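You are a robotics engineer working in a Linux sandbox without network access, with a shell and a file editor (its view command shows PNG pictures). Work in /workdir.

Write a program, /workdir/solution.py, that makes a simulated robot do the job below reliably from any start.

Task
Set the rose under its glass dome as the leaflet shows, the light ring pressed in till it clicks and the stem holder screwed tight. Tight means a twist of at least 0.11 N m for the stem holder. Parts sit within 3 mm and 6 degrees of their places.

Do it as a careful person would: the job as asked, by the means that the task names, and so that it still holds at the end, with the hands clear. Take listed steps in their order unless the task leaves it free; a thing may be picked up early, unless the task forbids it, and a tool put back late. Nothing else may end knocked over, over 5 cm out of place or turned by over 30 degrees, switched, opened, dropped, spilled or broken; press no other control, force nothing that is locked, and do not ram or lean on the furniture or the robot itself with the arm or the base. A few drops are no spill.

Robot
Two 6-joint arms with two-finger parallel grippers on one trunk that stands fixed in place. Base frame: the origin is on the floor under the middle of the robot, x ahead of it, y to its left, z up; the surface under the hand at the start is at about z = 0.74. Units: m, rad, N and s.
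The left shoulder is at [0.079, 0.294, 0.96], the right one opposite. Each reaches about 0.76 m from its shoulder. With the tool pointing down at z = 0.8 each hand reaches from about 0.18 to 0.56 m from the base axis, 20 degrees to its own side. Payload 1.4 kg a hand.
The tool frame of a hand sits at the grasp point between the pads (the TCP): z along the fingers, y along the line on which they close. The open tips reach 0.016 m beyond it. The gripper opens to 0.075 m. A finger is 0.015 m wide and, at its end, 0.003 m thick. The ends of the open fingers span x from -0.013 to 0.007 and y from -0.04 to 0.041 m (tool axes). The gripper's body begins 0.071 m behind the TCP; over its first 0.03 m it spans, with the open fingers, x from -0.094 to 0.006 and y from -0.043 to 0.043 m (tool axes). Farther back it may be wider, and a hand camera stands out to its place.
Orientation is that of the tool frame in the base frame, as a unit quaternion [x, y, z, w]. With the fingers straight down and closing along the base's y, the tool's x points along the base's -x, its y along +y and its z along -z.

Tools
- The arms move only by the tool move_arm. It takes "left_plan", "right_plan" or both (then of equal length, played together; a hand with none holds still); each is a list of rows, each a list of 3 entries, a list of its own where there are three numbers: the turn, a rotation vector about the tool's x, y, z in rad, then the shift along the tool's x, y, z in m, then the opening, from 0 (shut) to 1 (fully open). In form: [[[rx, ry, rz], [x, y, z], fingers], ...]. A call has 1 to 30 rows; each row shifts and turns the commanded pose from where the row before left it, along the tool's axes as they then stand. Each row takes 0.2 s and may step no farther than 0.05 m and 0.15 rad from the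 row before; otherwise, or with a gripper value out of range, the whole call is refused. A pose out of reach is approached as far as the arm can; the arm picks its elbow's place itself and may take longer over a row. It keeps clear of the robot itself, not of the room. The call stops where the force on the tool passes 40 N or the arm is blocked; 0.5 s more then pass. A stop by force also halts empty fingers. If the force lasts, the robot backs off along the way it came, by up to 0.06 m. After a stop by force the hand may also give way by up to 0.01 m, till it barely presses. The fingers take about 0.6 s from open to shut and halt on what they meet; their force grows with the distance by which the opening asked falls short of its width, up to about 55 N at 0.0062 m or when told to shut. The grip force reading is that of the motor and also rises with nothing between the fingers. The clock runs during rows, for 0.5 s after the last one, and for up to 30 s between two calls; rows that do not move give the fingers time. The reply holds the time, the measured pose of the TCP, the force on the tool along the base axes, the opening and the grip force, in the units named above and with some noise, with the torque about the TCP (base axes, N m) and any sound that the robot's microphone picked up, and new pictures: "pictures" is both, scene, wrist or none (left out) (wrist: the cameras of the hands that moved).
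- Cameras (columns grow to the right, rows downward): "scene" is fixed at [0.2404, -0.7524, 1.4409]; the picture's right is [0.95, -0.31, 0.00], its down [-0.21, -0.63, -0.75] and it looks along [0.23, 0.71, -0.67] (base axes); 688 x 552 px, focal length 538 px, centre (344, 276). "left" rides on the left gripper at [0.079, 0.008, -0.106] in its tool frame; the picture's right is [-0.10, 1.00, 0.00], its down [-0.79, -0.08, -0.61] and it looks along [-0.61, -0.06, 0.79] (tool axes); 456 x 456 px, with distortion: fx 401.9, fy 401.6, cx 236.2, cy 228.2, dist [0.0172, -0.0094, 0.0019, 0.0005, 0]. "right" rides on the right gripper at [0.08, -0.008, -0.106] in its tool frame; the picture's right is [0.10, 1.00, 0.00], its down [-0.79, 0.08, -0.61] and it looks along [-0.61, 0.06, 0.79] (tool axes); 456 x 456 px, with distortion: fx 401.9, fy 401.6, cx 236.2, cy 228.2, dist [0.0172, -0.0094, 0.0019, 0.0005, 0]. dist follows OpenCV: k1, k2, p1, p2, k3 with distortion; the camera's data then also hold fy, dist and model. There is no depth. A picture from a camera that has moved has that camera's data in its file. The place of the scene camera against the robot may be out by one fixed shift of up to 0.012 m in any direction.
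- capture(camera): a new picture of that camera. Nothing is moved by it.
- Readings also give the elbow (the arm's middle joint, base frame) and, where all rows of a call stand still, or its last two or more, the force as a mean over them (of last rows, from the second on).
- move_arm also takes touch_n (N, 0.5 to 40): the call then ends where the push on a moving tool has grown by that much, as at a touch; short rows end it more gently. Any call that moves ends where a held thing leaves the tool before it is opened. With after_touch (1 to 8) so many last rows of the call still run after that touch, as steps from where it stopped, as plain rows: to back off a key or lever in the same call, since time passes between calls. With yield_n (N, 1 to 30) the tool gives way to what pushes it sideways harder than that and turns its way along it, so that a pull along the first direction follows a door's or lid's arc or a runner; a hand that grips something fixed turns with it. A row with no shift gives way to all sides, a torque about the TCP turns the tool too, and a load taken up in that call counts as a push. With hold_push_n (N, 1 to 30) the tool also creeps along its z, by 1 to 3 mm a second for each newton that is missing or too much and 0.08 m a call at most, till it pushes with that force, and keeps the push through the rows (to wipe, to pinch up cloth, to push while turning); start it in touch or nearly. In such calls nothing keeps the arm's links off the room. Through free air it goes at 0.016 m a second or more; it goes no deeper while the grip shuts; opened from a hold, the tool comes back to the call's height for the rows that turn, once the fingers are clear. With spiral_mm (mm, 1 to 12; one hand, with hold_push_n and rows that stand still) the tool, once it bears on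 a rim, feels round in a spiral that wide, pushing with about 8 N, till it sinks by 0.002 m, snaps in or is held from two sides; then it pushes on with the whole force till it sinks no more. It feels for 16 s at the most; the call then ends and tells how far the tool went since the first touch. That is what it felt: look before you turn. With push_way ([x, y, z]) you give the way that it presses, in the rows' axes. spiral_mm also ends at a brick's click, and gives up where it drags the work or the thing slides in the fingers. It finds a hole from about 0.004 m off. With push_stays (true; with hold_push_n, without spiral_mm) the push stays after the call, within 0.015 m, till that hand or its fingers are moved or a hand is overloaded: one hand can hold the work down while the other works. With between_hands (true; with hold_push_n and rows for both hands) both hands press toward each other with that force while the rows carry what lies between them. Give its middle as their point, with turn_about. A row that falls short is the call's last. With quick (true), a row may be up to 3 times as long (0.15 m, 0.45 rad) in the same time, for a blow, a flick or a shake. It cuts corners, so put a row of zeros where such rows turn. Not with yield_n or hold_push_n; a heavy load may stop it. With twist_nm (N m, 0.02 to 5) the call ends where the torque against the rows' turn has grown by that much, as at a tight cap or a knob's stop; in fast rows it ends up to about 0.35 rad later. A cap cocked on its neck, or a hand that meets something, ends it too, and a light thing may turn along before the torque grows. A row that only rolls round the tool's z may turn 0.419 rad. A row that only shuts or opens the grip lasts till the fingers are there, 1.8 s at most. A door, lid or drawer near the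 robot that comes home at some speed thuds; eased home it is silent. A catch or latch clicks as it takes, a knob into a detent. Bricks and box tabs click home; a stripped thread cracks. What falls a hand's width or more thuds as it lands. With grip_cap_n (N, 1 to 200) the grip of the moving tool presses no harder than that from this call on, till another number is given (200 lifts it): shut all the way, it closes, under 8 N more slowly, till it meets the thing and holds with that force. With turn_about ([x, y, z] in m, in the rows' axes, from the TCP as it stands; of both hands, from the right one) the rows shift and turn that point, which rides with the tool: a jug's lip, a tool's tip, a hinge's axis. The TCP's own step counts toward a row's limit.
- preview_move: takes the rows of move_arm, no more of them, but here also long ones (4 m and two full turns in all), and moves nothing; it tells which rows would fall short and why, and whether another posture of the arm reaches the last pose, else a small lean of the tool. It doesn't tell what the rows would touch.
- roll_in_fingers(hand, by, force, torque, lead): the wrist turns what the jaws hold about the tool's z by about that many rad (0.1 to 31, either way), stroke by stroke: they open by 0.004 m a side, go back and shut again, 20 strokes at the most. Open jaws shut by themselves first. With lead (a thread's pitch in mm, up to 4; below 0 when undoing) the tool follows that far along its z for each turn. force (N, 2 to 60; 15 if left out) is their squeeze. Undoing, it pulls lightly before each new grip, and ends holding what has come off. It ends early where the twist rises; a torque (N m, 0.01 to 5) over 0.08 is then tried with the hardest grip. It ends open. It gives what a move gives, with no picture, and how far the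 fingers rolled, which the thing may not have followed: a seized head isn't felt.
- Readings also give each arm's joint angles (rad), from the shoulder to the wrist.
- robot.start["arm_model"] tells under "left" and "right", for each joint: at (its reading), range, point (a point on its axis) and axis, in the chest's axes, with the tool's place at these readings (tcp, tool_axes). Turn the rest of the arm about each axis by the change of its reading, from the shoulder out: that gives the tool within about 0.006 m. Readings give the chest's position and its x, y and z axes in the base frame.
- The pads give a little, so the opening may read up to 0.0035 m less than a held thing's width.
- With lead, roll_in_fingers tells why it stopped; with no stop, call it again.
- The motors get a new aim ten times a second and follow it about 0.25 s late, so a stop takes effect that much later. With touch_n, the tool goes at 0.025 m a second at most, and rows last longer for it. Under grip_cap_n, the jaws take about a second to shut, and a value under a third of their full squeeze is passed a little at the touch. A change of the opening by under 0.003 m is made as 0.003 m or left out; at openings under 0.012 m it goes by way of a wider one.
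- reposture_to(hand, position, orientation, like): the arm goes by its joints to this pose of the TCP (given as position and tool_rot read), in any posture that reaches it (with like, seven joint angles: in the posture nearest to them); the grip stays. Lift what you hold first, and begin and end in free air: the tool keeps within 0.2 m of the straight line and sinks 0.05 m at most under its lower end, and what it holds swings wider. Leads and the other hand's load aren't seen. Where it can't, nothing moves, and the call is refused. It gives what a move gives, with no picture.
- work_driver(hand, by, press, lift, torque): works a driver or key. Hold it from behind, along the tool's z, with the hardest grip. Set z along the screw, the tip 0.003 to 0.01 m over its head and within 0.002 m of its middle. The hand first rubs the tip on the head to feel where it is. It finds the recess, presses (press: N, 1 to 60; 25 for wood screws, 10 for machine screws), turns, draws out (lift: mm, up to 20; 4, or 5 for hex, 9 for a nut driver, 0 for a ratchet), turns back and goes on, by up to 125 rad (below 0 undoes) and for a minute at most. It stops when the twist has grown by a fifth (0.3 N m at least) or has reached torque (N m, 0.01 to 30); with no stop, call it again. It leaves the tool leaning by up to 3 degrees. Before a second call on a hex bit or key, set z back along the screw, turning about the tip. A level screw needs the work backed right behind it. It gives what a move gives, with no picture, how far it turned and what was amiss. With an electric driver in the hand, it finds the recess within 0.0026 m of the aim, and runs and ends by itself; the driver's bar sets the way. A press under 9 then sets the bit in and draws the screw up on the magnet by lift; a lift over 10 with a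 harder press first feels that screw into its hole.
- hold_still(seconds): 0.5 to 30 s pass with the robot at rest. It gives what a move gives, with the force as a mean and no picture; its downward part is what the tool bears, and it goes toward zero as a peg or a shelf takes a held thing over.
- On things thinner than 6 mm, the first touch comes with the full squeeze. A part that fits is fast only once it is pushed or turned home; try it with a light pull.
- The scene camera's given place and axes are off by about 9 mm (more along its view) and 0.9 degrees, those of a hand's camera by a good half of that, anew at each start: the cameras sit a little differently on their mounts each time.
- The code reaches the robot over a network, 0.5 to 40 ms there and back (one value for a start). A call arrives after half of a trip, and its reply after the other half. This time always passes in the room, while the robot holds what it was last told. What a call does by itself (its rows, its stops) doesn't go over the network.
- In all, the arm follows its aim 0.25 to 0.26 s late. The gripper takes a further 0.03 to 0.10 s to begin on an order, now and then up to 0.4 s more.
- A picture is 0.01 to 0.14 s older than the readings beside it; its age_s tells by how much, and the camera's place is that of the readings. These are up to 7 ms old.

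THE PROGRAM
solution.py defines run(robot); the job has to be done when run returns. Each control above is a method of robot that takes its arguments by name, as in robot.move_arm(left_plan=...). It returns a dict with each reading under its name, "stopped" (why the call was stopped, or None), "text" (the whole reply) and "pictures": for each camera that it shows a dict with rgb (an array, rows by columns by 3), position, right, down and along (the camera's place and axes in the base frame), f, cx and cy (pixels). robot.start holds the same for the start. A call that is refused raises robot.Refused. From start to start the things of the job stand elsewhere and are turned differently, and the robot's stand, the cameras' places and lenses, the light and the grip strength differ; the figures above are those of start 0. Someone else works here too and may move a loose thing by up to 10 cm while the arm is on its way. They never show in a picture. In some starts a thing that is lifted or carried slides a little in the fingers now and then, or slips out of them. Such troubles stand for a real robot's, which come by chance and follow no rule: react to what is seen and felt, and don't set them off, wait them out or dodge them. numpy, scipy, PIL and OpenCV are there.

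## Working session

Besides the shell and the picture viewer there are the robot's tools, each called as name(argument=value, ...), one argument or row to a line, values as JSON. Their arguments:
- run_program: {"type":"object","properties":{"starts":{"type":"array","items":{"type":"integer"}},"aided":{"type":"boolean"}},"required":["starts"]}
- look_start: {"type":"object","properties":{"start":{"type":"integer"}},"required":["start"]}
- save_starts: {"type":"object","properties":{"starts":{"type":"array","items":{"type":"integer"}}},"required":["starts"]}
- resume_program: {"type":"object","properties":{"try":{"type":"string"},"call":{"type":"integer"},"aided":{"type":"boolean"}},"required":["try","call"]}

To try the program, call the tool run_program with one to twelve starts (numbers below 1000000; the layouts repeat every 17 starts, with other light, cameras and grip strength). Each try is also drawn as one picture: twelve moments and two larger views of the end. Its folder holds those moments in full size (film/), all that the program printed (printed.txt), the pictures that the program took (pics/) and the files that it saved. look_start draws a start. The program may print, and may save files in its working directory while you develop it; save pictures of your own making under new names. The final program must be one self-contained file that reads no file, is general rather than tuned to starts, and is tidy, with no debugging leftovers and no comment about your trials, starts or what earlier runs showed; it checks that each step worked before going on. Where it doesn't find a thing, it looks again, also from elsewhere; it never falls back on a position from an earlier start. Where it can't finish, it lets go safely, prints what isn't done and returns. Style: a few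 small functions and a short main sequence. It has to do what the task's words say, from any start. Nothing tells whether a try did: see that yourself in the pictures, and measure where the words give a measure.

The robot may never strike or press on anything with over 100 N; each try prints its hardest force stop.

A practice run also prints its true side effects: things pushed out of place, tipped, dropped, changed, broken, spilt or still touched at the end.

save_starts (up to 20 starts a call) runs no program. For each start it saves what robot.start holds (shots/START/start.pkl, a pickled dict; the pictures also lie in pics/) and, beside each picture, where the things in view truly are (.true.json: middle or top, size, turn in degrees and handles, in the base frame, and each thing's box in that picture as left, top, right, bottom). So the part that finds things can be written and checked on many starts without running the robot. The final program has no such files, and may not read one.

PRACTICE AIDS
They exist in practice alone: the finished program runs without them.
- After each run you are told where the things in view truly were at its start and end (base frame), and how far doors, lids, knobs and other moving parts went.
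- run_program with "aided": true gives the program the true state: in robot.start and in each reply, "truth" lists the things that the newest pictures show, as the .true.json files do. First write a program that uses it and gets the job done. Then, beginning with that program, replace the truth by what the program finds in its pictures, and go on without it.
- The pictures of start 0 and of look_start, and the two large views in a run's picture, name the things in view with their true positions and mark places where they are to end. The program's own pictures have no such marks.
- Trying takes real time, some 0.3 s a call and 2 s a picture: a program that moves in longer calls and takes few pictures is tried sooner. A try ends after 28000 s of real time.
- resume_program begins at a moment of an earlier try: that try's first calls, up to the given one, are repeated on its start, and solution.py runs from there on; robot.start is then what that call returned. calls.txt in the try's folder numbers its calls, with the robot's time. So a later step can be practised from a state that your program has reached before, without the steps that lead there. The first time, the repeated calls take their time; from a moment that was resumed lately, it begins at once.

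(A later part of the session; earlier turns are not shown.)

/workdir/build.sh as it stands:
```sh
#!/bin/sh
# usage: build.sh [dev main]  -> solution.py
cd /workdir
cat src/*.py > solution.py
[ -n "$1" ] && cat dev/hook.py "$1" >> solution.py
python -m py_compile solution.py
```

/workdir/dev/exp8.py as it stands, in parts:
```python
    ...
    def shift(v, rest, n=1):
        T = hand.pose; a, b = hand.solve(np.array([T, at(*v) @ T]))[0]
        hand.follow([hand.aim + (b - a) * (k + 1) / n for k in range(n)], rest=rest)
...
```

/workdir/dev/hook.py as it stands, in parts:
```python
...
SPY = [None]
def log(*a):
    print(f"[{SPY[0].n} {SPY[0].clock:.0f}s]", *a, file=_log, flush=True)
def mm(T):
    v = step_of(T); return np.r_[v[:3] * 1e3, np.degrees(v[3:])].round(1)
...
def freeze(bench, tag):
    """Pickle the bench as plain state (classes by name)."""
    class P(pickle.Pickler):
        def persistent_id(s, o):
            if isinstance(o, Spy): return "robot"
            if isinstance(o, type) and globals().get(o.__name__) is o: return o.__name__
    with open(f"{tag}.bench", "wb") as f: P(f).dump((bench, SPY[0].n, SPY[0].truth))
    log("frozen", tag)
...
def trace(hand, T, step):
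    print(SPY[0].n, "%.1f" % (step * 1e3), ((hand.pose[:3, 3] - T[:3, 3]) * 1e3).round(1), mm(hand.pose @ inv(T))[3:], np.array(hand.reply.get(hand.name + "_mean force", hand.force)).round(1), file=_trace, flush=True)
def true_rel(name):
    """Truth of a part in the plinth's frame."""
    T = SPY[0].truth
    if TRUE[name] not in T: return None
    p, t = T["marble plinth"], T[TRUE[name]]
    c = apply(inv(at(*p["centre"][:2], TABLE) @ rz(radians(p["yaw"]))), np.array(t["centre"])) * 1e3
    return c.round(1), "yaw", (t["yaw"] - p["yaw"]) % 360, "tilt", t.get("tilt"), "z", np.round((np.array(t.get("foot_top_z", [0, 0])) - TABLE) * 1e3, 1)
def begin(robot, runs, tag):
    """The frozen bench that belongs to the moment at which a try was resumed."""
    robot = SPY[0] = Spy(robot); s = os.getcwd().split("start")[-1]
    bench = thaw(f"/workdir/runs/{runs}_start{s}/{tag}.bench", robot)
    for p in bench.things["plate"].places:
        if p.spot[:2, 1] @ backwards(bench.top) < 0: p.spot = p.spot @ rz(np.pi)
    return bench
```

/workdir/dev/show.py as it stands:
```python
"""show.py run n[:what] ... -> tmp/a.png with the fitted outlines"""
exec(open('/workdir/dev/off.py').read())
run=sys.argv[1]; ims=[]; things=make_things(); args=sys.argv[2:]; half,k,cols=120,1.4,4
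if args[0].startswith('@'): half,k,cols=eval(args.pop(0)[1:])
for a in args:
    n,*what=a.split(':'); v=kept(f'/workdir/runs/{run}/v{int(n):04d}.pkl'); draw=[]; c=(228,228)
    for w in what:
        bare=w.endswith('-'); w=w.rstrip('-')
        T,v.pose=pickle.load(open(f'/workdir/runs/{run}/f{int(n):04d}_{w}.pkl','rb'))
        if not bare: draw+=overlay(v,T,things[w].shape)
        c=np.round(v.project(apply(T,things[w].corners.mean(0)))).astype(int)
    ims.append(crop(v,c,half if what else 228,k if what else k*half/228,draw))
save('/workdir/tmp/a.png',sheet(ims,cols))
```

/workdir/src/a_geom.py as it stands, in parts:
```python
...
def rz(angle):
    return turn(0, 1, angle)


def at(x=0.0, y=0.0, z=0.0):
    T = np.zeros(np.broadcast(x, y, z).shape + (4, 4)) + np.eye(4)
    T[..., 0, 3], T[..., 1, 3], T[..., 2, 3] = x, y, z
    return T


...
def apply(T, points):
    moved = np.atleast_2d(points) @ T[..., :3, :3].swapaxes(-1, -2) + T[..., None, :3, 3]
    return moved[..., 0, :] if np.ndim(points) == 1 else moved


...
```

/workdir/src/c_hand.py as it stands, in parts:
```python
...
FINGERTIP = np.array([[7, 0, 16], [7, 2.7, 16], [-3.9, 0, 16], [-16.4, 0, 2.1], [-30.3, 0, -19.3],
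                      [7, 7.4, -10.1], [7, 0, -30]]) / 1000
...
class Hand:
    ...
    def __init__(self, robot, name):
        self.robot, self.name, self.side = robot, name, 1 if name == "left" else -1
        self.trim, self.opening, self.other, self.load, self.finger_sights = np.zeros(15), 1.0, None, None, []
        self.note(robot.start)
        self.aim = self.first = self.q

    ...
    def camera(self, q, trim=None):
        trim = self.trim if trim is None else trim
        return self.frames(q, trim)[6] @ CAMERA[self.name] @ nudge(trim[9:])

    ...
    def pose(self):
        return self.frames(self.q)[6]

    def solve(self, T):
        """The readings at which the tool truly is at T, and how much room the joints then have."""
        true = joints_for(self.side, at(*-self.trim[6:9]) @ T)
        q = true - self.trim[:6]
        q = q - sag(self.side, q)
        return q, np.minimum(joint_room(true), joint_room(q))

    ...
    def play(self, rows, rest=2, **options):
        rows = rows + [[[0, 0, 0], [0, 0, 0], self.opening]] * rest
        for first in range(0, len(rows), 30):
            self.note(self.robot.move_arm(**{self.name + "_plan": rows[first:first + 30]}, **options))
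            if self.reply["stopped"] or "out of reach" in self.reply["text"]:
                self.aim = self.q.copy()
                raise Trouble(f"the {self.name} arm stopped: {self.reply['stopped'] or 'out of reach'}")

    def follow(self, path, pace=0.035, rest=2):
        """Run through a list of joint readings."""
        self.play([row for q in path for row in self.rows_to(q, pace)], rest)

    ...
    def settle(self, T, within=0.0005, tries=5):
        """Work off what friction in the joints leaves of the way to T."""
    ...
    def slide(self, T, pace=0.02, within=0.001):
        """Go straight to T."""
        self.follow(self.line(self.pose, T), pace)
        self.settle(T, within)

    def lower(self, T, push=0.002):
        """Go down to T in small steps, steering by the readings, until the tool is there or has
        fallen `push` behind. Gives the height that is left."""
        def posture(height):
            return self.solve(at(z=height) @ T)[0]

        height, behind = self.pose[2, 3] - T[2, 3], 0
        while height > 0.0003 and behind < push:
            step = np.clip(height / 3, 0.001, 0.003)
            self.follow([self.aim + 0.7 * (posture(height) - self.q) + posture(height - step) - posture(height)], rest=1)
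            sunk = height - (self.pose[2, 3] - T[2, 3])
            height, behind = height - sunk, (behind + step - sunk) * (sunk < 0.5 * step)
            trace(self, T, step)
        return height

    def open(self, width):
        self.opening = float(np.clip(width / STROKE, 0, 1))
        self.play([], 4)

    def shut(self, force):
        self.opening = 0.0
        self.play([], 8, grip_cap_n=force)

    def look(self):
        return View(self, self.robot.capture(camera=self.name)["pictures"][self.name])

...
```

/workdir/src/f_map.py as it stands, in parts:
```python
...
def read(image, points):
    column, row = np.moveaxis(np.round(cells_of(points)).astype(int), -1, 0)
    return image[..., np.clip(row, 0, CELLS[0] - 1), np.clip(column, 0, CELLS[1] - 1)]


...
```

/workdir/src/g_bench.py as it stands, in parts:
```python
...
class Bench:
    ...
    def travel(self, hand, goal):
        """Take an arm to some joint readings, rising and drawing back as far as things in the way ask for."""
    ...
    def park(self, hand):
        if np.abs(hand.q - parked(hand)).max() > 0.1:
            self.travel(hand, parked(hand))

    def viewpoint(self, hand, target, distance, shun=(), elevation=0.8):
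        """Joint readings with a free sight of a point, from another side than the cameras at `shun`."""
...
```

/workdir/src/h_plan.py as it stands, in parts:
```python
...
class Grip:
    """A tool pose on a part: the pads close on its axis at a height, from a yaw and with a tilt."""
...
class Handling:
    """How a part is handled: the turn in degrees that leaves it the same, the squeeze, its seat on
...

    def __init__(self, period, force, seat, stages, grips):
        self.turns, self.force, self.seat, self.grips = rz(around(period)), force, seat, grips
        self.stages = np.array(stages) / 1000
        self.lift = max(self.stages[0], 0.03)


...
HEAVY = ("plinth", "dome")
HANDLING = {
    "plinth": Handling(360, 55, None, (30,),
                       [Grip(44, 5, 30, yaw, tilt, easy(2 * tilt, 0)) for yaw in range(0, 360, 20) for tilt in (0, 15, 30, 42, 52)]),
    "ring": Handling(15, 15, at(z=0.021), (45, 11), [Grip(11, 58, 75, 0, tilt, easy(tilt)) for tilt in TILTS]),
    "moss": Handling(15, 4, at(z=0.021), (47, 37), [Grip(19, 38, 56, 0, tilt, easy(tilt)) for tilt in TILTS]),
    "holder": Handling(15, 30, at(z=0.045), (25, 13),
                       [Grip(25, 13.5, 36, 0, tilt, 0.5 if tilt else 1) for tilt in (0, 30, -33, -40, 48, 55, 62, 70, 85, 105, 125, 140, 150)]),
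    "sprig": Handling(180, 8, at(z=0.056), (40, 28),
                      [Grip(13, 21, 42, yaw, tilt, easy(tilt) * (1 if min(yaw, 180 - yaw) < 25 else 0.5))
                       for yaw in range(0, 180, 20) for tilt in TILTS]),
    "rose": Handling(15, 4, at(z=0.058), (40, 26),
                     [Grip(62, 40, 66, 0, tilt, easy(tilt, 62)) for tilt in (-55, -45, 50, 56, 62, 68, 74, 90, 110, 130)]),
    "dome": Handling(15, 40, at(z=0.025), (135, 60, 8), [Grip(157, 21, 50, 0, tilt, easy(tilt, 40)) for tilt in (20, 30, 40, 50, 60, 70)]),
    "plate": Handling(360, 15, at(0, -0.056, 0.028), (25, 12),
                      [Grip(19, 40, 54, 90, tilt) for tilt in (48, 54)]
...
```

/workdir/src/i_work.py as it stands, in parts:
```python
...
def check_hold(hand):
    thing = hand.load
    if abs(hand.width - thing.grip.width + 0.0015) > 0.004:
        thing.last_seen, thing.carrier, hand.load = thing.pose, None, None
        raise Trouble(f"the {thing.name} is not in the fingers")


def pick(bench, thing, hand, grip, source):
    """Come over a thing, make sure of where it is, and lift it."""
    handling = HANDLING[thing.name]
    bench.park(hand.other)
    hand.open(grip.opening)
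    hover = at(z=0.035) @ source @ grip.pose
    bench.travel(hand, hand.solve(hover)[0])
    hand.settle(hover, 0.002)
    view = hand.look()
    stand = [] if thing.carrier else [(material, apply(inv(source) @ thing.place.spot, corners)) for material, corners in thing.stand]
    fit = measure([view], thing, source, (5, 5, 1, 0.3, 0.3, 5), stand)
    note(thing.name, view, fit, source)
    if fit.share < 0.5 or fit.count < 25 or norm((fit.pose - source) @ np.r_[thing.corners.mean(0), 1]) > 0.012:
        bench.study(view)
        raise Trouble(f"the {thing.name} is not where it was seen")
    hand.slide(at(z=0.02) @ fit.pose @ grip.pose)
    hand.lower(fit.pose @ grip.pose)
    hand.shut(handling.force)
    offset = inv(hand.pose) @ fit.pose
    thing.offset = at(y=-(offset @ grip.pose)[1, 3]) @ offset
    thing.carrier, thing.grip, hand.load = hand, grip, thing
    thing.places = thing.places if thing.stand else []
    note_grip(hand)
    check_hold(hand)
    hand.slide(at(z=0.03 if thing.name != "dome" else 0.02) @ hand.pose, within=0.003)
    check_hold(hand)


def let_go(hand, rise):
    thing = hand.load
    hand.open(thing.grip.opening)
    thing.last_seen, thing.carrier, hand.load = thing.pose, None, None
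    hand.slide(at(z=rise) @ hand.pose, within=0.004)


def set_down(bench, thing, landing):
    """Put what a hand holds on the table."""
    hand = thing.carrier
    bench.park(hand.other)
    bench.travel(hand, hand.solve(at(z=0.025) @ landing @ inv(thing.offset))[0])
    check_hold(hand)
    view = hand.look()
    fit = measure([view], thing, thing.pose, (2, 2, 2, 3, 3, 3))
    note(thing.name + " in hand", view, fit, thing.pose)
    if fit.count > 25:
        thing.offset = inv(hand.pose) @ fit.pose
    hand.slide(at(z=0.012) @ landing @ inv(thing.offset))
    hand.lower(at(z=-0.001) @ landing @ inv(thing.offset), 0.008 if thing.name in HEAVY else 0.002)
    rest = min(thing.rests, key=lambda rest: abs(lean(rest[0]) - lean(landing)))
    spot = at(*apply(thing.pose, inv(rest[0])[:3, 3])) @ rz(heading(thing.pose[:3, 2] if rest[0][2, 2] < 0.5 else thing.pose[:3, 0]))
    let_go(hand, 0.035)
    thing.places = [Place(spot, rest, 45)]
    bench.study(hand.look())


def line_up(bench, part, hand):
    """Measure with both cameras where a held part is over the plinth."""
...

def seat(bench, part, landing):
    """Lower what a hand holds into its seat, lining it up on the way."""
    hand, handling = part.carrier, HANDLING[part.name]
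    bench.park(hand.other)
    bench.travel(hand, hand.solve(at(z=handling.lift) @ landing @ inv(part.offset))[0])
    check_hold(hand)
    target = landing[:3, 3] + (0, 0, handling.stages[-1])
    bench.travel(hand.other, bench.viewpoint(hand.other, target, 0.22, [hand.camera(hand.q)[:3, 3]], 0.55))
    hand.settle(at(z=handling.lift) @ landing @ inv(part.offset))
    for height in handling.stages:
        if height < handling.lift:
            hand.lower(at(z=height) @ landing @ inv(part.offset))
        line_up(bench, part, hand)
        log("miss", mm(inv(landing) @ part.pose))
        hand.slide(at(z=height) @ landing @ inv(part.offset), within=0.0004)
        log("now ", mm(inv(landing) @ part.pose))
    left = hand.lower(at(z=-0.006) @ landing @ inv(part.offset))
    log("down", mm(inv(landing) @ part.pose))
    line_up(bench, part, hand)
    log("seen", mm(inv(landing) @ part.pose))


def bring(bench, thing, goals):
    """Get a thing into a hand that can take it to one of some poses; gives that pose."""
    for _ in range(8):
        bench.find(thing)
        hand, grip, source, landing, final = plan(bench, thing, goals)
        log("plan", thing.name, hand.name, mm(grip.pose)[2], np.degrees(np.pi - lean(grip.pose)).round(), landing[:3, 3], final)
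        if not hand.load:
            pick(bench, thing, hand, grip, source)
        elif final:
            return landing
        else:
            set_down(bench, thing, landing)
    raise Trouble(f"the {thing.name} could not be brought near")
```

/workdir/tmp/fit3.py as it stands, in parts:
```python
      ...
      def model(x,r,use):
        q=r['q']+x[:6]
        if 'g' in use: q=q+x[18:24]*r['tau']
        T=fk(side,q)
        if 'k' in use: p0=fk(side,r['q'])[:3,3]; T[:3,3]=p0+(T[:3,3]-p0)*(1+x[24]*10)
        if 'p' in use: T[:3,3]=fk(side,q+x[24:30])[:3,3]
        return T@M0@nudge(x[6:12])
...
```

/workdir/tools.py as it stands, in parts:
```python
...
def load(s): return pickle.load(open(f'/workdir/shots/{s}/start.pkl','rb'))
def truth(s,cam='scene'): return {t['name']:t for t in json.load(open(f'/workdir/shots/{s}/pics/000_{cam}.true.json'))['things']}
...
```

```bash
cd /workdir
python - <<'EOF'
import re
p='/workdir/src/c_hand.py'; s=open(p).read()
a=s.index('    def lower(self'); b=s.index('    def open(self')
s=s[:a]+'''    def shift(self, way):
        """Move the aim a short way along the base's axes."""
        here, there = self.solve(np.array([self.pose, at(*way) @ self.pose]))[0]
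        self.follow([self.aim + there - here], rest=0)

    def lower(self, T, steering=0.45, push=0.004):
        """Go down to T in small steps, steering by the readings, until the tool is there or has
        fallen `push` behind. Gives the height that is left."""
        miss, behind = T[:3, 3] - self.pose[:3, 3], -0.004 * (steering > 0)
        for _ in range(80):
            if miss[2] > -0.0005 or behind > push:
                break
            step = np.clip(-miss[2] / 4, 0.001, 0.003)
            if steering and norm(miss[:2]) > 0.0009 - miss[2] / 5:
                step = 0.0003
            self.shift(np.r_[steering * miss[:2], -step])
            sunk, miss = T[2, 3] - self.pose[2, 3] - miss[2], T[:3, 3] - self.pose[:3, 3]
            behind = (behind + step - sunk) * (sunk < 0.0006)
            trace(self, T, step)
        return -miss[2]

'''+s[b:]
open(p,'w').write(s)

p='/workdir/src/i_work.py'; s=open(p).read()
s=s.replace("(5, 5, 1, 0.3, 0.3, 5), stand)","(5, 5, 2, 0.3, 0.3, 5), stand)")
s=s.replace("hand.lower(at(z=-0.001) @ landing @ inv(thing.offset), 0.008 if thing.name in HEAVY else 0.002)","hand.lower(at(z=-0.001) @ landing @ inv(thing.offset), push=0.008 if thing.name in HEAVY else 0.003)")
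a=s.index('def seat('); b=s.index('def bring(')
s=s[:a]+'''def seat(bench, part, landing):
    """Line up what a hand holds and lower it into its seat; gives the height that is left."""
    hand, handling = part.carrier, HANDLING[part.name]

    def above(height):
        return at(z=height) @ landing @ inv(part.offset)

    bench.park(hand.other)
    bench.travel(hand, hand.solve(above(handling.lift))[0])
    check_hold(hand)
    target = landing[:3, 3] + (0, 0, handling.stages[-1])
    bench.travel(hand.other, bench.viewpoint(hand.other, target, 0.22, [hand.camera(hand.q)[:3, 3]], 0.55))
    hand.settle(above(handling.lift), 0.002)
    for height in handling.stages:
        hand.lower(above(height))
        hand.play([])
        line_up(bench, part, hand)
        log("miss", mm(inv(landing) @ part.pose))
        hand.settle(above(height), 0.002)
    hand.lower(above(handling.entry - 0.001))
    log("entry", mm(inv(landing) @ part.pose))
    left = hand.lower(above(handling.sink), 0)
    log("down", mm(inv(landing) @ part.pose))
    return left


def press_ring(bench, hand):
    """Push the ring home with the two fingertips."""
    ring = bench.things["ring"]
    hand.open(0.046)
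    tool = pose(hand.pose[:3, :3], (0, 0, 0))
    tips = apply(tool, FINGERTIP)
    weights = np.exp(-(tips[:, 2] - tips[:, 2].min()) / 0.001)
    touch = at(*apply(ring.pose, (0, 0, 0.0118)) - (*weights @ tips[:, :2] / weights.sum(), tips[:, 2].min())) @ tool
    hand.settle(at(z=0.02) @ touch, 0.002)
    hand.lower(at(z=0.008) @ touch)
    for _ in range(25):
        hand.shift((0, 0, -0.001)); trace(hand, touch, 0.001)
        if "click" in hand.reply["text"]:
            log(hand.reply["text"][-300:], hand.reply.keys())
            break
    hand.slide(at(z=0.03) @ touch, within=0.004)


'''+s[b:]
open(p,'w').write(s)

p='/workdir/src/h_plan.py'; s=open(p).read()
s=s.replace('''    def __init__(self, period, force, seat, stages, grips):''','''    def __init__(self, period, force, seat, stages, grips):''')
s=s.replace("        self.stages = np.array(stages) / 1000\n","        *self.stages, self.entry, self.sink = np.array(stages) / 1000\n")
s=s.replace("None, (30,),","None, (30, 0, 0),").replace("(45, 11)","(45, 7, 3)").replace("(47, 37)","(47, 33, 0)").replace("(25, 13)","(25, 9, 0)").replace("(40, 28)","(40, 24, 0)").replace("(40, 26)","(40, 22, 0)").replace("(135, 60, 8)","(135, 60, 12, 3, 0)").replace("(25, 12)","(25, 9, 0)")
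open(p,'w').write(s)
EOF
cat > dev/exp9.py <<'EOF'
def put(bench, name):
    part, pl = bench.things[name], bench.plinth
    landing = bring(bench, part, pl.pose[None] @ HANDLING[name].seat); hand = part.carrier
    seat(bench, part, landing); hand.other.look(); log("held", true_rel(name))
    return hand, part, landing
def drop(bench, hand, part, landing):
    let_go(hand, .03); part.carrier, part.offset = bench.plinth, inv(bench.plinth.pose) @ landing
    hand.other.look(); hand.look(); log("free", true_rel(part.name))
def run(robot):
    bench = begin(robot, "011", "plinth")
    try:
        hand, part, landing = put(bench, "ring"); drop(bench, hand, part, landing)
        press_ring(bench, hand); hand.other.look(); log("pressed", true_rel("ring")); freeze(bench, "ring")
        drop(bench, *put(bench, "moss")); freeze(bench, "moss")
    except Trouble as e: log("TROUBLE", e)
    except Exception: log(traceback.format_exc())
EOF
./build.sh dev/exp9.py
```

```text
(no output)
```

resume_program(
  try="011_start9",
  call=130,
  aided=true,
)

```text
start 9: the program ran to its end; ended at 391 s after 121 calls; force stops 0; side effects: none; picture: runs/016_start9/film.png
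truly, at the start (base frame, m): marble plinth middle [0.481, 0.042, 0.767], turned 60.0 degrees; moss cushion middle [0.657, -0.014, 0.752], turned -132.0 degrees; leaf sprig middle [0.344, 0.189, 0.747], turned -49.0 degrees; rose head middle [0.522, -0.173, 0.761], turned 177.0 degrees; glass dome middle [0.535, -0.306, 0.822], turned -18.0 degrees; name plate middle [0.413, -0.3, 0.765], turned -108.0 degrees; light ring middle [0.606, -0.126, 0.746], turned 77.0 degrees; stem holder middle [0.339, -0.038, 0.751], turned -102.0 degrees; rose block middle [0.4, -0.195, 0.755], turned -90.0 degrees; plate block middle [0.413, -0.3, 0.75], turned -108.0 degrees
truly, at the end (base frame, m): marble plinth middle [0.453, 0.075, 0.767], turned -30.0 degrees; moss cushion middle [0.657, -0.014, 0.752], turned -132.0 degrees; leaf sprig middle [0.344, 0.189, 0.747], turned -49.0 degrees; rose head middle [0.522, -0.173, 0.761], turned 177.0 degrees; glass dome middle [0.535, -0.306, 0.822], turned -18.0 degrees; name plate middle [0.413, -0.3, 0.765], turned -108.0 degrees; light ring middle [0.453, 0.075, 0.771], turned 128.0 degrees; stem holder middle [0.339, -0.038, 0.751], turned -102.0 degrees; leaflet middle [0.844, -0.117, 0.873], turned -92.0 degrees; ribbon reel middle [0.88, 0.155, 0.754], turned -90.0 degrees; rose block middle [0.4, -0.195, 0.755], turned -90.0 degrees; plate block middle [0.413, -0.3, 0.75], turned -108.0 degrees
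```

```bash
cd /workdir && cat runs/016_start9/log.txt | cut -c1-200; sed -n '8,200p' runs/016_start9/trace.txt | awk '$1>=165' | tr -s ' ' | cut -c1-90 | tail -52
```

```text
[130 248s] plan ring right 21.2 35.0 [0.45 0.07 0.76] True
[137 267s]   v137 r ring: [ 1.9 -1.9 -0.5  0.1 -0.3  0.7] n=152 s=0.83 w=0.99
[154 283s]   grip ring w 56.3 F 13.0 off [-0.6  0.  -2.   0.2  0.3  0.2]
[156 286s] plan ring right 21.2 35.0 [0.45 0.07 0.76] True
[163 302s]   v163 r plinth: [1.3 0.2 1.5 0.4 0.5 3.3] n=207 s=0.74 w=0.42
[164 302s]   v164 l plinth: [-0.1  1.8  0.7 -0.1  0.4  0.5] n=197 s=0.65 w=0.74
[164 302s]   v163 r ring held: [-2.   0.6 -5.2  0.8 -1.9 -2.4] n=189 s=0.82 w=0.81
[164 302s]   v164 l ring held: [-2.   0.6 -5.2  0.8 -1.9 -2.4] n=189 s=0.82 w=0.81
[164 302s] miss [-1.2  2.  39.3 -0.6 -1.7 -2.8]
[182 316s] entry [ 0.3 -0.1  6.4  0.1  0.8  0.4]
[189 322s] down [0.9 0.6 4.  0.  0.7 0.4]
[190 322s] held (array([-0.,  0., 32.]), 'yaw', 157.0, 'tilt', 1, 'z', array([25., 39.]))
[194 325s] free (array([ 0.5, -0.9, 32. ]), 'yaw', 156.0, 'tilt', 0, 'z', array([25., 38.]))
[219 348s] !! move_arm None {'heard': 'snap'} []
[233 358s] pressed (array([-0.,  0., 31.]), 'yaw', 158.0, 'tilt', 0, 'z', array([24., 37.]))
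[233 358s] frozen ring
[233 358s] plan moss right 28.0 47.0 [0.45 0.07 0.76] True
[242 377s]   v242 r moss: [-0.6  1.  -0.4  0.1  0.   1.1] n=153 s=1.00 w=0.99
[251 391s]   grip moss w 0.0 F 27.4 off [ 9.6  0.  10.1  0.3 -0.2  0.2]
[251 391s] TROUBLE the moss is not in the fingers
173 3.0 [ 0.8 0.7 17.2] [-0.5 0.4 0.3] [ 0. -0.2 0.9]
174 3.0 [ 0.8 0.8 14.8] [-0.5 0.4 0.3] [-1.2 -0.5 -0.1]
175 3.0 [-0.9 0.2 11.6] [-0.6 0.5 0.3] [ 0.9 -0.1 1.2]
176 2.9 [-0. -0.3 9.1] [-0.5 0.4 0.2] [-0.4 0.3 0.9]
177 2.3 [-0.7 -0.2 5.2] [-0.6 0.6 0.3] [-1.5 -1.6 -0.2]
178 1.3 [-0.1 -0.4 4.3] [-0.6 0.6 0.2] [-1.2 -1. 0.3]
179 1.1 [ 0. -0.4 2.7] [-0.6 0.6 0.2] [-2.6 -1. 0.5]
180 1.0 [ 0.3 -0.4 2.4] [-0.7 0.6 0.2] [-0.5 -0.7 0.5]
181 1.0 [0.6 0.2 1.7] [-0.5 0.5 0.2] [-0.2 -0.2 0.7]
182 1.0 [0.5 0.4 0.4] [-0.5 0.6 0.4] [-1.6 -0.4 -0.3]
183 1.0 [0.5 0.4 3.4] [-0.5 0.6 0.4] [-0.9 -0.8 0.2]
184 1.0 [1. 0.3 2.9] [-0.4 0.4 0.2] [-0.6 -0.7 -0.3]
185 1.0 [0.7 0.3 2.3] [-0.4 0.4 0.2] [-0.7 -0.3 2.4]
186 1.0 [0.6 0.6 2.1] [-0.4 0.5 0.4] [-1.4 -0.6 2.4]
187 1.0 [0.6 0.6 1.6] [-0.4 0.5 0.4] [-2.4 -2.3 3.5]
188 1.0 [0.4 0.7 1.1] [-0.4 0.5 0.4] [-3. -3.2 6.5]
189 1.0 [0.4 1.2 1. ] [-0.4 0.5 0.4] [-3.2 -1.7 7.1]
199 2.9 [ 1.1 0.3 10.7] [ 0.2 -0.2 -0.2] [-0.2 0.4 1.6]
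200 2.7 [-0.2 -0.1 8. ] [ 0.2 -0.2 -0.2] [-1.1 0.5 1.2]
201 2.0 [-0.1 -0.1 5.7] [ 0.2 -0.2 -0.2] [-0.6 -0.2 0.8]
202 1.4 [-0.3 0.1 4.6] [ 0.2 -0.3 -0.2] [0.3 0.3 0.1]
203 1.2 [ 0. -0.2 3.2] [ 0.2 -0.2 -0.2] [ 0. -0.9 0.4]
204 1.0 [-0.4 0.3 2.4] [ 0.3 -0.3 -0.1] [ 0.5 -0.4 0.9]
205 1.0 [-0.2 -0.3 0.8] [ 0.2 -0.2 -0.2] [-1.3 -0.9 0.6]
206 1.0 [ 0.1 0.1 -0.2] [ 0.2 -0.2 -0.2] [-1.2 -0.9 0.7]
207 1.0 [0.6 0.1 7.8] [ 0.2 -0.3 -0.2] [-0.6 0.1 1.4]
208 1.0 [0.7 0.1 7.2] [ 0.2 -0.3 -0.2] [-1.6 -1.4 2.2]
209 1.0 [0.3 0.5 6.9] [ 0.2 -0.3 -0.2] [-1.1 -1. 4.6]
210 1.0 [0.6 0.3 6.8] [ 0.2 -0.3 -0.2] [-2.5 -1.6 5.1]
211 1.0 [0.2 0.6 6.4] [ 0.2 -0.3 -0.1] [-1.4 -1.5 6. ]
212 1.0 [0.2 0.6 6.4] [ 0.2 -0.3 -0.1] [-2.4 -2.1 6.2]
213 1.0 [0.1 0.7 6. ] [ 0.2 -0.3 -0.1] [-1.7 -1.8 8.3]
214 1.0 [0.3 0.6 5.8] [ 0.2 -0.3 -0.2] [-3.9 -3.6 9.8]
215 1.0 [0.3 0.6 5.4] [ 0.2 -0.3 -0.2] [-4. -4.8 12.3]
216 1.0 [0.2 0.6 4.8] [ 0.4 -0.5 -0.1] [-4.4 -4.3 16.2]
217 1.0 [0.7 0.2 4.7] [ 0.4 -0.5 -0.2] [-5.2 -5.8 16.5]
218 1.0 [0.5 0.2 4.5] [ 0.4 -0.5 -0.2] [-4.3 -4.9 16.7]
219 1.0 [0.3 0.5 3.7] [ 0.4 -0.5 -0.2] [-7.6 -8.1 18. ]
220 1.0 [-0.1 0.3 3.5] [ 0.4 -0.5 -0.1] [-5.8 -4.7 19.2]
221 1.0 [-0.4 0.4 3. ] [ 0.4 -0.5 -0.1] [-5.8 -6. 21.2]
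222 1.0 [-0.5 0.5 2.9] [ 0.4 -0.5 -0.1] [-6.9 -6.2 22.5]
223 1.0 [-0.6 0.5 2.6] [ 0.4 -0.5 -0.1] [-7.5 -7. 23.9]
224 1.0 [-0.5 0.6 2.2] [ 0.4 -0.5 -0.1] [-6.5 -7.6 24.7]
225 1.0 [-0.5 0.6 1.9] [ 0.4 -0.5 -0.1] [-8.8 -8.9 27.2]
226 1.0 [-0.5 0.6 1.8] [ 0.4 -0.5 -0.1] [-8.2 -7.6 26.8]
227 1.0 [-0.1 -0.1 1.6] [ 0.4 -0.5 -0.2] [-11.4 -9.4 27.9]
228 1.0 [-0.2 -0.1 1.1] [ 0.4 -0.5 -0.2] [-9.7 -7.9 29.4]
229 1.0 [-0.4 -0.2 0.6] [ 0.4 -0.5 -0.2] [-9.8 -9.7 29.4]
230 1.0 [-1.3 -0. -1.2] [ 0.2 -0.3 -0.1] [-11. -10.4 29.8]
231 1.0 [-1.8 -0.1 -1.8] [ 0.1 -0.2 -0.1] [-10.6 -9.6 29.7]
249 3.0 [-2.7 -1.1 13.3] [-0.1 0.5 0.3] [ 2.6 1.4 -1.3]
250 3.0 [-0.6 0.1 15.5] [0.1 0.1 0.2] [-1.8 -0.5 0.8]
```

```bash
cd /workdir
python - <<'EOF'
p='/workdir/src/c_hand.py'; s=open(p).read()
a=s.index('    def lower(self'); b=s.index('    def open(self')
s=s[:a]+'''    def lower(self, T, push=7.0, steering=0.45):
        """Go down to T in small steps, steering by the readings, until the tool is there or pushes
        with so many newtons. Gives the height that is left."""
        forces = [self.force[2]] * 2
        for _ in range(80):
            miss = T[:3, 3] - self.pose[:3, 3]
            if miss[2] > -0.0005 or min(forces[-2:]) > np.median(forces[:6]) + push:
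                break
            step = np.clip(-miss[2] / 4, 0.001, 0.003)
            if steering and norm(miss[:2]) > 0.0009 - miss[2] / 5:
                step = 0.0003
            self.shift(np.r_[steering * miss[:2], -step])
            forces.append(self.force[2])
            trace(self, T, step)
        return -miss[2]

'''+s[b:]
open(p,'w').write(s)
p='/workdir/src/i_work.py'; s=open(p).read()
s=s.replace("push=0.008 if thing.name in HEAVY else 0.003)","12 if thing.name in HEAVY else 5)")
s=s.replace("hand.lower(above(handling.sink), 0)","hand.lower(above(handling.sink), 5, 0)")
s=s.replace('''        if "click" in hand.reply["text"]:
            log(hand.reply["text"][-300:], hand.reply.keys())
            break''','''        if hand.reply.get("heard"):
            break''').replace("apply(ring.pose, (0, 0, 0.0118))","apply(ring.pose, (0, 0, 0.013))").replace("hand.lower(at(z=0.008) @ touch)","hand.lower(at(z=0.005) @ touch)")
open(p,'w').write(s)
p='/workdir/src/h_plan.py'; s=open(p).read()
s=s.replace('"ring": Handling(15, 15, at(z=0.021), (45, 7, 3), [Grip(11, 58','"ring": Handling(15, 15, at(z=0.024), (42, 5, 0), [Grip(10, 58')
s=s.replace("Handling(15, 4, at(z=0.021), (47, 33, 0)","Handling(15, 4, at(z=0.024), (43, 30, 0)").replace("at(z=0.045), (25, 9, 0)","at(z=0.048), (22, 6, 0)").replace("at(z=0.056)","at(z=0.059)").replace("at(z=0.058)","at(z=0.061)")
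open(p,'w').write(s)
EOF
cat > dev/exp9.py <<'EOF'
def put(bench, name):
    part, pl = bench.things[name], bench.plinth
    landing = bring(bench, part, pl.pose[None] @ HANDLING[name].seat); hand = part.carrier
    seat(bench, part, landing); hand.other.look(); log("held", true_rel(name))
    return hand, part, landing
def drop(bench, hand, part, landing):
    let_go(hand, .03); part.carrier, part.offset = bench.plinth, inv(bench.plinth.pose) @ landing
    hand.other.look(); hand.look(); log("free", true_rel(part.name))
def run(robot):
    bench = begin(robot, "016", "ring"); bench.things["ring"].offset[2, 3] = .024
    try:
        drop(bench, *put(bench, "moss")); freeze(bench, "moss")
        put(bench, "holder"); freeze(bench, "holder")
    except Trouble as e: log("TROUBLE", e)
    except Exception: log(traceback.format_exc())
EOF
./build.sh dev/exp9.py
```

```text
(no output)
```

resume_program(
  try="016_start9",
  call=233,
  aided=true,
)

```text
start 9: the program ran to its end; ended at 592 s after 170 calls; force stops 0; side effects: none; picture: runs/017_start9/film.png
truly, at the start (base frame, m): marble plinth middle [0.481, 0.042, 0.767], turned 60.0 degrees; moss cushion middle [0.657, -0.014, 0.752], turned -132.0 degrees; leaf sprig middle [0.344, 0.189, 0.747], turned -49.0 degrees; rose head middle [0.522, -0.173, 0.761], turned 177.0 degrees; glass dome middle [0.535, -0.306, 0.822], turned -18.0 degrees; name plate middle [0.413, -0.3, 0.765], turned -108.0 degrees; light ring middle [0.606, -0.126, 0.746], turned 77.0 degrees; stem holder middle [0.339, -0.038, 0.751], turned -102.0 degrees; rose block middle [0.4, -0.195, 0.755], turned -90.0 degrees; plate block middle [0.413, -0.3, 0.75], turned -108.0 degrees
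truly, at the end (base frame, m): marble plinth middle [0.453, 0.075, 0.767], turned -30.0 degrees; rose head middle [0.522, -0.173, 0.761], turned 177.0 degrees; glass dome middle [0.535, -0.306, 0.822], turned -18.0 degrees; name plate middle [0.413, -0.3, 0.765], turned -108.0 degrees; light ring middle [0.453, 0.075, 0.771], turned 127.0 degrees; stem holder middle [0.356, 0.066, 0.757], turned -112.0 degrees; rose block middle [0.4, -0.195, 0.755], turned -90.0 degrees; plate block middle [0.413, -0.3, 0.75], turned -108.0 degrees; copper boiler middle [0.39, -0.545, 0.786], turned -90.0 degrees; stove sleeve middle [0.37, -0.665, 0.762], turned -90.0 degrees; onion head middle [0.505, -0.5, 0.77], turned -90.0 degrees
```

```bash
cd /workdir && cat runs/017_start9/log.txt | cut -c1-200
```

```text
[233 358s] plan moss right 28.0 47.0 [0.45 0.07 0.76] True
[242 377s]   v242 r moss: [-0.7  1.2  0.4  0.1 -0.   1.5] n=153 s=1.00 w=0.99
[260 395s]   grip moss w 37.0 F 6.2 off [-0.4  0.  -0.9  0.2 -0.1  0. ]
[262 398s] plan moss right 28.0 47.0 [0.45 0.07 0.76] True
[270 415s]   v270 r plinth: [1.7 2.4 0.4 0.3 0.7 0.3] n=241 s=0.59 w=0.47
[271 415s]   v271 l plinth: [-0.6  0.7  0.2 -0.2  0.4  0.2] n=317 s=0.63 w=0.93
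[271 415s]   v270 r moss held: [-2.7 -1.7 -1.4 -0.5  0.1  1.9] n=146 s=0.85 w=0.74
[271 415s]   v271 l moss held: [-2.7 -1.7 -1.4 -0.5  0.1  1.9] n=146 s=0.85 w=0.74
[271 415s] miss [-3.5  1.4 41.5 -0.1  0.7  1.3]
[283 425s] entry [-0.6 -0.1 28.7  0.2 -0.2  0.3]
[299 437s] down [ 1.   0.1  0.4  0.2 -0.7 -0.1]
[300 437s] held (array([-0.,  0., 38.]), 'yaw', 299.0, 'tilt', 0, 'z', array([25., 50.]))
[304 440s] free (array([-0.,  0., 36.]), 'yaw', 299.0, 'tilt', 0, 'z', array([24., 48.]))
[304 440s] frozen moss
[304 440s] plan holder left 24.1 105.0 [ 0.31 -0.01  0.76] False
[311 461s]   v311 l holder: [ 0.6  1.4  2.8 -0.   0.  -0.6] n=115 s=1.00 w=0.99
[325 474s]   grip holder w 13.2 F 27.2 off [ 0.1 -0.  -1.4 -0.4 -0.2 -0.3]
[327 477s] plan holder left 24.1 105.0 [ 0.31 -0.01  0.76] False
[330 484s]   v330 l holder in hand: [ 1.1 -0.2  1.3  0.4 -0.  -1. ] n=89 s=0.96 w=0.70
[343 496s] plan holder right 30.6 70.0 [0.35 0.01 0.74] False
[350 520s]   v350 r holder: [3.5 1.3 1.5 0.  0.  0.8] n=93 s=0.85 w=0.99
[374 541s]   grip holder w 13.2 F 26.9 off [-1.   0.  -0.2  0.4 -2.5 -0.5]
[376 544s] plan holder right 30.6 70.0 [0.35 0.01 0.74] False
[381 559s]   v381 r holder in hand: [ 1.2  2.5 -2.1  0.3 -0.2 -0.4] n=76 s=0.78 w=0.70
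[396 572s] plan holder left 36.0 0.0 [0.45 0.07 0.79] True
[403 592s]   v403 l holder: [0. 0. 0. 0. 0. 0.] n=0 s=0.00 w=0.99
[403 592s] TROUBLE the holder is not where it was seen
```

```bash
cd /workdir && ls runs/017_start9/v0*.pkl | tr '\n' ' ' && python dev/show.py 017_start9 @120,1.3,4 343 381:holder 396 403
```

```text
runs/017_start9/v0242.pkl runs/017_start9/v0270.pkl runs/017_start9/v0271.pkl runs/017_start9/v0300.pkl runs/017_start9/v0303.pkl runs/017_start9/v0304.pkl runs/017_start9/v0311.pkl runs/017_start9/v0330.pkl runs/017_start9/v0343.pkl runs/017_start9/v0350.pkl runs/017_start9/v0381.pkl runs/017_start9/v0396.pkl runs/017_start9/v0403.pkl 
```

View /workdir/tmp/a.png

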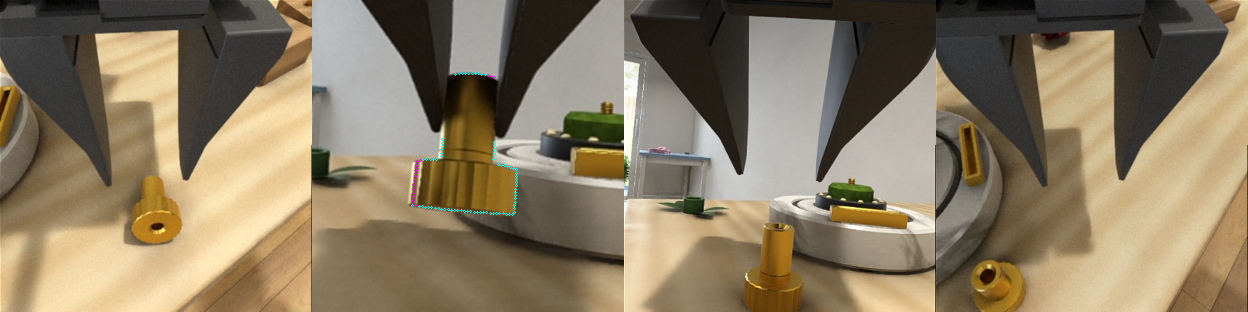

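```bash
cd /workdir && python - <<'EOF'
import pickle
for n in (343,350,381,396,403):
    o=pickle.load(open(f'runs/017_start9/v{n:04d}.pkl','rb')); t=o['truth']['stem holder']; print(n,t['centre'],t.get('tilt'),t['yaw'])
EOF
```

```text
343 [0.328, -0.021, 0.751] 105 -70.0
350 [0.328, -0.021, 0.751] 105 -70.0
381 [0.346, 0.01, 0.782] 16 -108.0
396 [0.349, 0.004, 0.757] 0 -108.0
403 [0.356, 0.066, 0.757] 0 -112.0
```

```bash
cd /workdir
cat > dev/exp10.py <<'EOF'
def put(bench, name):
    part, pl = bench.things[name], bench.plinth
    for k in range(4):
        try:
            landing = bring(bench, part, pl.pose[None] @ HANDLING[name].seat); hand = part.carrier
            seat(bench, part, landing); hand.other.look(); log("held", true_rel(name))
            return hand, part, landing
        except Trouble as e: log("trouble", e)
def run(robot):
    bench = begin(robot, "017", "moss")
    try:
        hand, part, landing = put(bench, "holder"); freeze(bench, "holder")
        centre = at(*hand.pose[:3, 3] - 0 * hand.pose[:3, 0]); axis = part.pose[:3, 3]
        def tq(): return hand.reply[hand.name + "_wrist_torque"][2]
        def swing(to, tag):
            q0 = hand.q[5]; T0 = hand.pose; A = at(*axis); n = int(abs(to - q0) / .12) + 1
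            sign = 1 if hand.solve(A @ rz(.1) @ inv(A) @ T0)[0][5] > q0 else -1
            path = hand.solve(A @ rz(sign * np.linspace(0, to - q0, n + 1)) @ inv(A) @ T0)[0]; path = path - path[0] + hand.aim
            out = []
            for k in range(1, n + 1, 4):
                hand.follow(path[k:k + 4], rest=0)
                out.append(np.r_[tq() * 100, hand.force, (apply(hand.pose @ inv(T0), axis) - axis) * 1e3])
                if abs(tq()) > .3: break
            out = np.array(out); hand.other.look()
            log(tag, sign, "tq", out[:, 0].round().astype(int), "Fz", out[:, 3].round().astype(int), "Fxy", norm(out[:, 1:3], axis=1).max().round(1), "dxy", norm(out[:, 4:6], axis=1).max().round(1), "dz", out[-1, 6].round(1), *true_rel("holder"), SPY[0].truth["marble plinth"]["yaw"])
            return abs(tq()) > .3
        for stroke in range(12):
            if swing(-1.6, "turn"): break
            hand.open(.024); swing(1.6, "back"); hand.shut(30)
    except Trouble as e: log("TROUBLE", e)
    except Exception: log(traceback.format_exc())
EOF
./build.sh dev/exp10.py
```

```text
(no output)
```

resume_program(
  try="017_start9",
  call=304,
  aided=true,
)

```text
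start 9: the program ran to its end; ended at 660 s after 160 calls; force stops 0; side effects: dome holder is still touched; picture: runs/018_start9/film.png
truly, at the start (base frame, m): marble plinth middle [0.481, 0.042, 0.767], turned 60.0 degrees; moss cushion middle [0.657, -0.014, 0.752], turned -132.0 degrees; leaf sprig middle [0.344, 0.189, 0.747], turned -49.0 degrees; rose head middle [0.522, -0.173, 0.761], turned 177.0 degrees; glass dome middle [0.535, -0.306, 0.822], turned -18.0 degrees; name plate middle [0.413, -0.3, 0.765], turned -108.0 degrees; light ring middle [0.606, -0.126, 0.746], turned 77.0 degrees; stem holder middle [0.339, -0.038, 0.751], turned -102.0 degrees; rose block middle [0.4, -0.195, 0.755], turned -90.0 degrees; plate block middle [0.413, -0.3, 0.75], turned -108.0 degrees
truly, at the end (base frame, m): marble plinth middle [0.453, 0.075, 0.767], turned -30.0 degrees; moss cushion middle [0.453, 0.075, 0.776], turned -91.0 degrees; leaf sprig middle [0.344, 0.189, 0.747], turned -49.0 degrees; rose head middle [0.522, -0.173, 0.761], turned 177.0 degrees; glass dome middle [0.535, -0.306, 0.822], turned -18.0 degrees; name plate middle [0.413, -0.3, 0.765], turned -108.0 degrees; light ring middle [0.453, 0.075, 0.771], turned 127.0 degrees; stem holder middle [0.453, 0.075, 0.809], turned -109.0 degrees; rose block middle [0.4, -0.195, 0.755], turned -90.0 degrees; plate block middle [0.413, -0.3, 0.75], turned -108.0 degrees; leaflet middle [0.844, -0.117, 0.873], turned -92.0 degrees; ribbon reel middle [0.88, 0.155, 0.754], turned -90.0 degrees
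```

```bash
cd /workdir && cat runs/018_start9/log.txt | tr -s ' ' | sed 's/array//g' | cut -c1-220 | tail -42
```

```text
[304 440s] plan holder left 24.1 105.0 [ 0.31 -0.01 0.76] False
[311 462s] v311 l holder: [ 0.5 1.5 2.7 -0. 0. -0.3] n=115 s=1.00 w=0.99
[323 474s] grip holder w 13.2 F 25.9 off [ 2.5 -0. -0.3 0.3 0.2 -0.2]
[325 476s] plan holder left 24.1 105.0 [ 0.31 -0.01 0.76] False
[328 483s] v328 l holder in hand: [ 0.5 -0.3 1.3 0.4 0. -0.2] n=93 s=0.94 w=0.74
[340 495s] plan holder right 30.6 70.0 [0.35 0.01 0.74] False
[347 519s] v347 r holder: [ 3.3 0.7 1.2 -0. -0. 0.9] n=93 s=0.85 w=0.99
[375 544s] grip holder w 13.2 F 26.8 off [-1. 0. -0.1 0.5 -3.4 -0.6]
[376 546s] plan holder right 30.6 70.0 [0.35 0.01 0.74] False
[381 561s] v381 r holder in hand: [ 0.6 1.8 -2.4 0.4 0.1 -0.7] n=81 s=0.83 w=0.70
[396 574s] plan holder left 36.0 0.0 [0.45 0.07 0.79] True
[404 594s] v404 l holder: [0. 0. 0. 0. 0. 0.] n=0 s=0.00 w=0.99
[404 594s] trouble the holder is not where it was seen
[404 594s] plan holder left 36.0 0.0 [0.45 0.07 0.79] True
[409 600s] v409 l holder: [ 0.6 -0. 1.1 -0.1 0. -1.4] n=85 s=0.99 w=0.99
[423 614s] grip holder w 13.2 F 25.5 off [ 1.6 0. -1.5 0.1 0.2 -0.1]
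[425 616s] plan holder left 36.0 0.0 [0.45 0.07 0.79] True
[441 641s] v441 l plinth: [-0.9 -0.5 2. 0. 0.2 0.1] n=379 s=0.75 w=0.70
[442 641s] v442 r plinth: [ 0.2 -0.7 4.3 0.5 0.2 -0.3] n=267 s=0.57 w=0.85
[442 641s] v441 l holder held: [ 0.5 0.4 -0. -0.3 0.1 0.9] n=78 s=0.70 w=0.60
[442 641s] v442 r holder held: [ 0.5 0.4 -0. -0.3 0.1 0.9] n=78 s=0.70 w=0.60
[442 641s] miss [ 0.6 0.4 22.3 0.1 0.5 0.7]
[455 652s] entry [-0.5 -0.2 3.9 0.1 0.2 0.4]
[461 656s] down [-1.1 -0.2 2.8 -0.2 0.4 0.5]
[462 656s] held (([-0., 0., 69.]), 'yaw', 319.0, 'tilt', 0, 'z', ([52., 86.]))
[462 656s] frozen holder
[464 660s] !! move_arm None {} ['left hand out of reach, approached as far as the arm can: row 5 (row 5: the arm would meet the other arm; short by 0.0 m and 0.052 rad)']
[464 660s] TROUBLE the left arm stopped: out of reach
```

```bash
cd /workdir && python - <<'EOF'
s=open('dev/exp10.py').read()
s=s.replace('begin(robot, "017", "moss")','begin(robot, "018", "holder")').replace('hand, part, landing = put(bench, "holder"); freeze(bench, "holder")','part = bench.things["holder"]; hand = part.carrier; bench.park(hand.other); log(hand.q)')
s=s.replace('out = np.array(out); hand.other.look()','out = np.array(out); hand.look()')
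open('dev/exp10.py','w').write(s)
EOF
./build.sh dev/exp10.py
```

```text
(no output)
```

resume_program(
  try="018_start9",
  call=462,
  aided=true,
)

```text
start 9: the program ran to its end; ended at 926 s after 147 calls; force stops 0; side effects: none; picture: runs/019_start9/film.png
truly, at the start (base frame, m): marble plinth middle [0.481, 0.042, 0.767], turned 60.0 degrees; moss cushion middle [0.657, -0.014, 0.752], turned -132.0 degrees; leaf sprig middle [0.344, 0.189, 0.747], turned -49.0 degrees; rose head middle [0.522, -0.173, 0.761], turned 177.0 degrees; glass dome middle [0.535, -0.306, 0.822], turned -18.0 degrees; name plate middle [0.413, -0.3, 0.765], turned -108.0 degrees; light ring middle [0.606, -0.126, 0.746], turned 77.0 degrees; stem holder middle [0.339, -0.038, 0.751], turned -102.0 degrees; rose block middle [0.4, -0.195, 0.755], turned -90.0 degrees; plate block middle [0.413, -0.3, 0.75], turned -108.0 degrees
truly, at the end (base frame, m): marble plinth middle [0.468, 0.069, 0.767], turned -36.0 degrees; moss cushion middle [0.468, 0.069, 0.776], turned -97.0 degrees; rose head middle [0.522, -0.173, 0.761], turned 177.0 degrees; glass dome middle [0.535, -0.306, 0.822], turned -18.0 degrees; name plate middle [0.413, -0.3, 0.765], turned -108.0 degrees; light ring middle [0.468, 0.069, 0.771], turned 120.0 degrees; stem holder middle [0.468, 0.069, 0.807], turned -61.0 degrees; rose block middle [0.4, -0.195, 0.755], turned -90.0 degrees; plate block middle [0.413, -0.3, 0.75], turned -108.0 degrees; copper boiler middle [0.39, -0.545, 0.786], turned -90.0 degrees; leaflet middle [0.844, -0.117, 0.873], turned -92.0 degrees; stove sleeve middle [0.37, -0.665, 0.762], turned -90.0 degrees; onion head middle [0.505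, -0.5, 0.77], turned -90.0 degrees; ribbon reel middle [0.88, 0.155, 0.754], turned -90.0 degrees
```

```bash
cd /workdir && cat runs/019_start9/log.txt | tr -s ' ' | sed 's/array//g; s/[][(),'"'"']//g' | cut -c1-220 | tail -30
```

```text
465 667s -0.45 0.92 -0.46 -0.47 0.01 0.94
472 678s turn 1 tq 5 3 4 3 1 1 Fz 11 9 14 13 13 10 Fxy 3.1 dxy 2.5 dz 0.4 -0. 0. 69. yaw 170.0 tilt 0 z 52. 86. -30.0
481 695s back 1 tq -2 -3 0 0 -4 -2 -4 Fz 2 0 0 4 4 4 4 Fxy 4.3 dxy 3.3 dz -5.0 -0. 0. 69. yaw 206.0 tilt 0 z 52. 86. -30.0
490 711s turn 1 tq  1 2 2 -1 1 3 6 Fz 0 0 0 4 5 6 6 Fxy 4.9 dxy 0.8 dz -0.2  0.5 -0.9 68.  yaw 38.0 tilt 0 z 51. 85. -30.0
499 727s back 1 tq -3 -1 -1 -1 -7 -5 -3 Fz  0 -1 -1 4 4 3 1 Fxy 3.7 dxy 8.4 dz 0.4  0.5 -0.9 68.  yaw 37.0 tilt 0 z 51. 85. -30.0
508 744s turn 1 tq  3 -1 4 7 1 6 3 Fz 1 0 0 2 2 2 1 Fxy 4.2 dxy 3.1 dz 0.4 -0. 0. 68. yaw 230.0 tilt 0 z 51. 85. -30.0
517 759s back 1 tq  2 -1 2 0 0 -4 -2 Fz  0 0 0 0 0 0 -1 Fxy 4.3 dxy 6.1 dz 0.3 -0. 0. 68. yaw 229.0 tilt 0 z 51. 85. -30.0
526 776s turn 1 tq 6 6 5 5 5 6 3 Fz 0 0 0 0 1 0 0 Fxy 6.4 dxy 6.1 dz 0.1  0. 0. 67. yaw 64.0 tilt 0 z 50. 84. -38.0
535 792s back 1 tq  0 -4 1 -5 -7 -7 -7 Fz  0 0 0 0 -2 -1 0 Fxy 4.8 dxy 9.1 dz 2.9  0. 0. 67. yaw 64.0 tilt 0 z 50. 84. -38.0
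544 808s turn 1 tq  1 3 8 5 7 11 11 Fz -1 0 0 0 0 0 -1 Fxy 7.4 dxy 11.4 dz 0.4  0. -0. 67. yaw 264.0 tilt 0 z 50. 84. -37.0
553 824s back 1 tq  1 6 -3 -1 2 0 -1 Fz -1 0 0 0 -1 0 1 Fxy 3.7 dxy 17.3 dz 1.9  0. -0. 67. yaw 268.0 tilt 0 z 50. 84. -37.0
562 841s turn 1 tq -1 3 2 4 -2 1 -3 Fz 1 0 1 1 0 1 0 Fxy 3.3 dxy 11.4 dz 1.0  0. -0. 67. yaw 266.0 tilt 0 z 50. 84. -37.0
571 856s back 1 tq  0 -3 -3 1 -1 0 0 Fz  2 -1 0 -1 0 0 0 Fxy 3.7 dxy 6.3 dz -0.9  0. -0. 67. yaw 261.0 tilt 0 z 50. 84. -37.0
580 874s turn 1 tq  1 3 2 3 -3 -3 -6 Fz -1 0 0 1 0 2 0 Fxy 4.5 dxy 10.8 dz 0.3  0. -0. 67. yaw 257.0 tilt 0 z 50. 84. -37.0
589 889s back 1 tq -3 0 3 -3 2 0 -3 Fz  0 1 -2 0 0 -1 0 Fxy 3.1 dxy 6.3 dz -0.4  0. -0. 67. yaw 243.0 tilt 0 z 50. 84. -37.0
598 906s turn 1 tq -1 0 -1 2 5 0 -2 Fz  0 -1 0 0 1 1 1 Fxy 3.4 dxy 10.1 dz 0.7  0. -0. 67. yaw 243.0 tilt 0 z 50. 84. -37.0
607 922s back 1 tq -2 2 3 -2 1 8 11 Fz  1 0 0 1 2 0 -1 Fxy 7.2 dxy 32.7 dz -2.9  0. -0. 67. yaw 320.0 tilt 0 z 50. 84. -37.0
609 926s !! move_arm stopped in row 3 left hand: the held thing left the tool; the commanded pose is now the measured one {} 
609 926s TROUBLE the left arm stopped: stopped in row 3 left hand: the held thing left the tool; the commanded pose is now the measured one
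```

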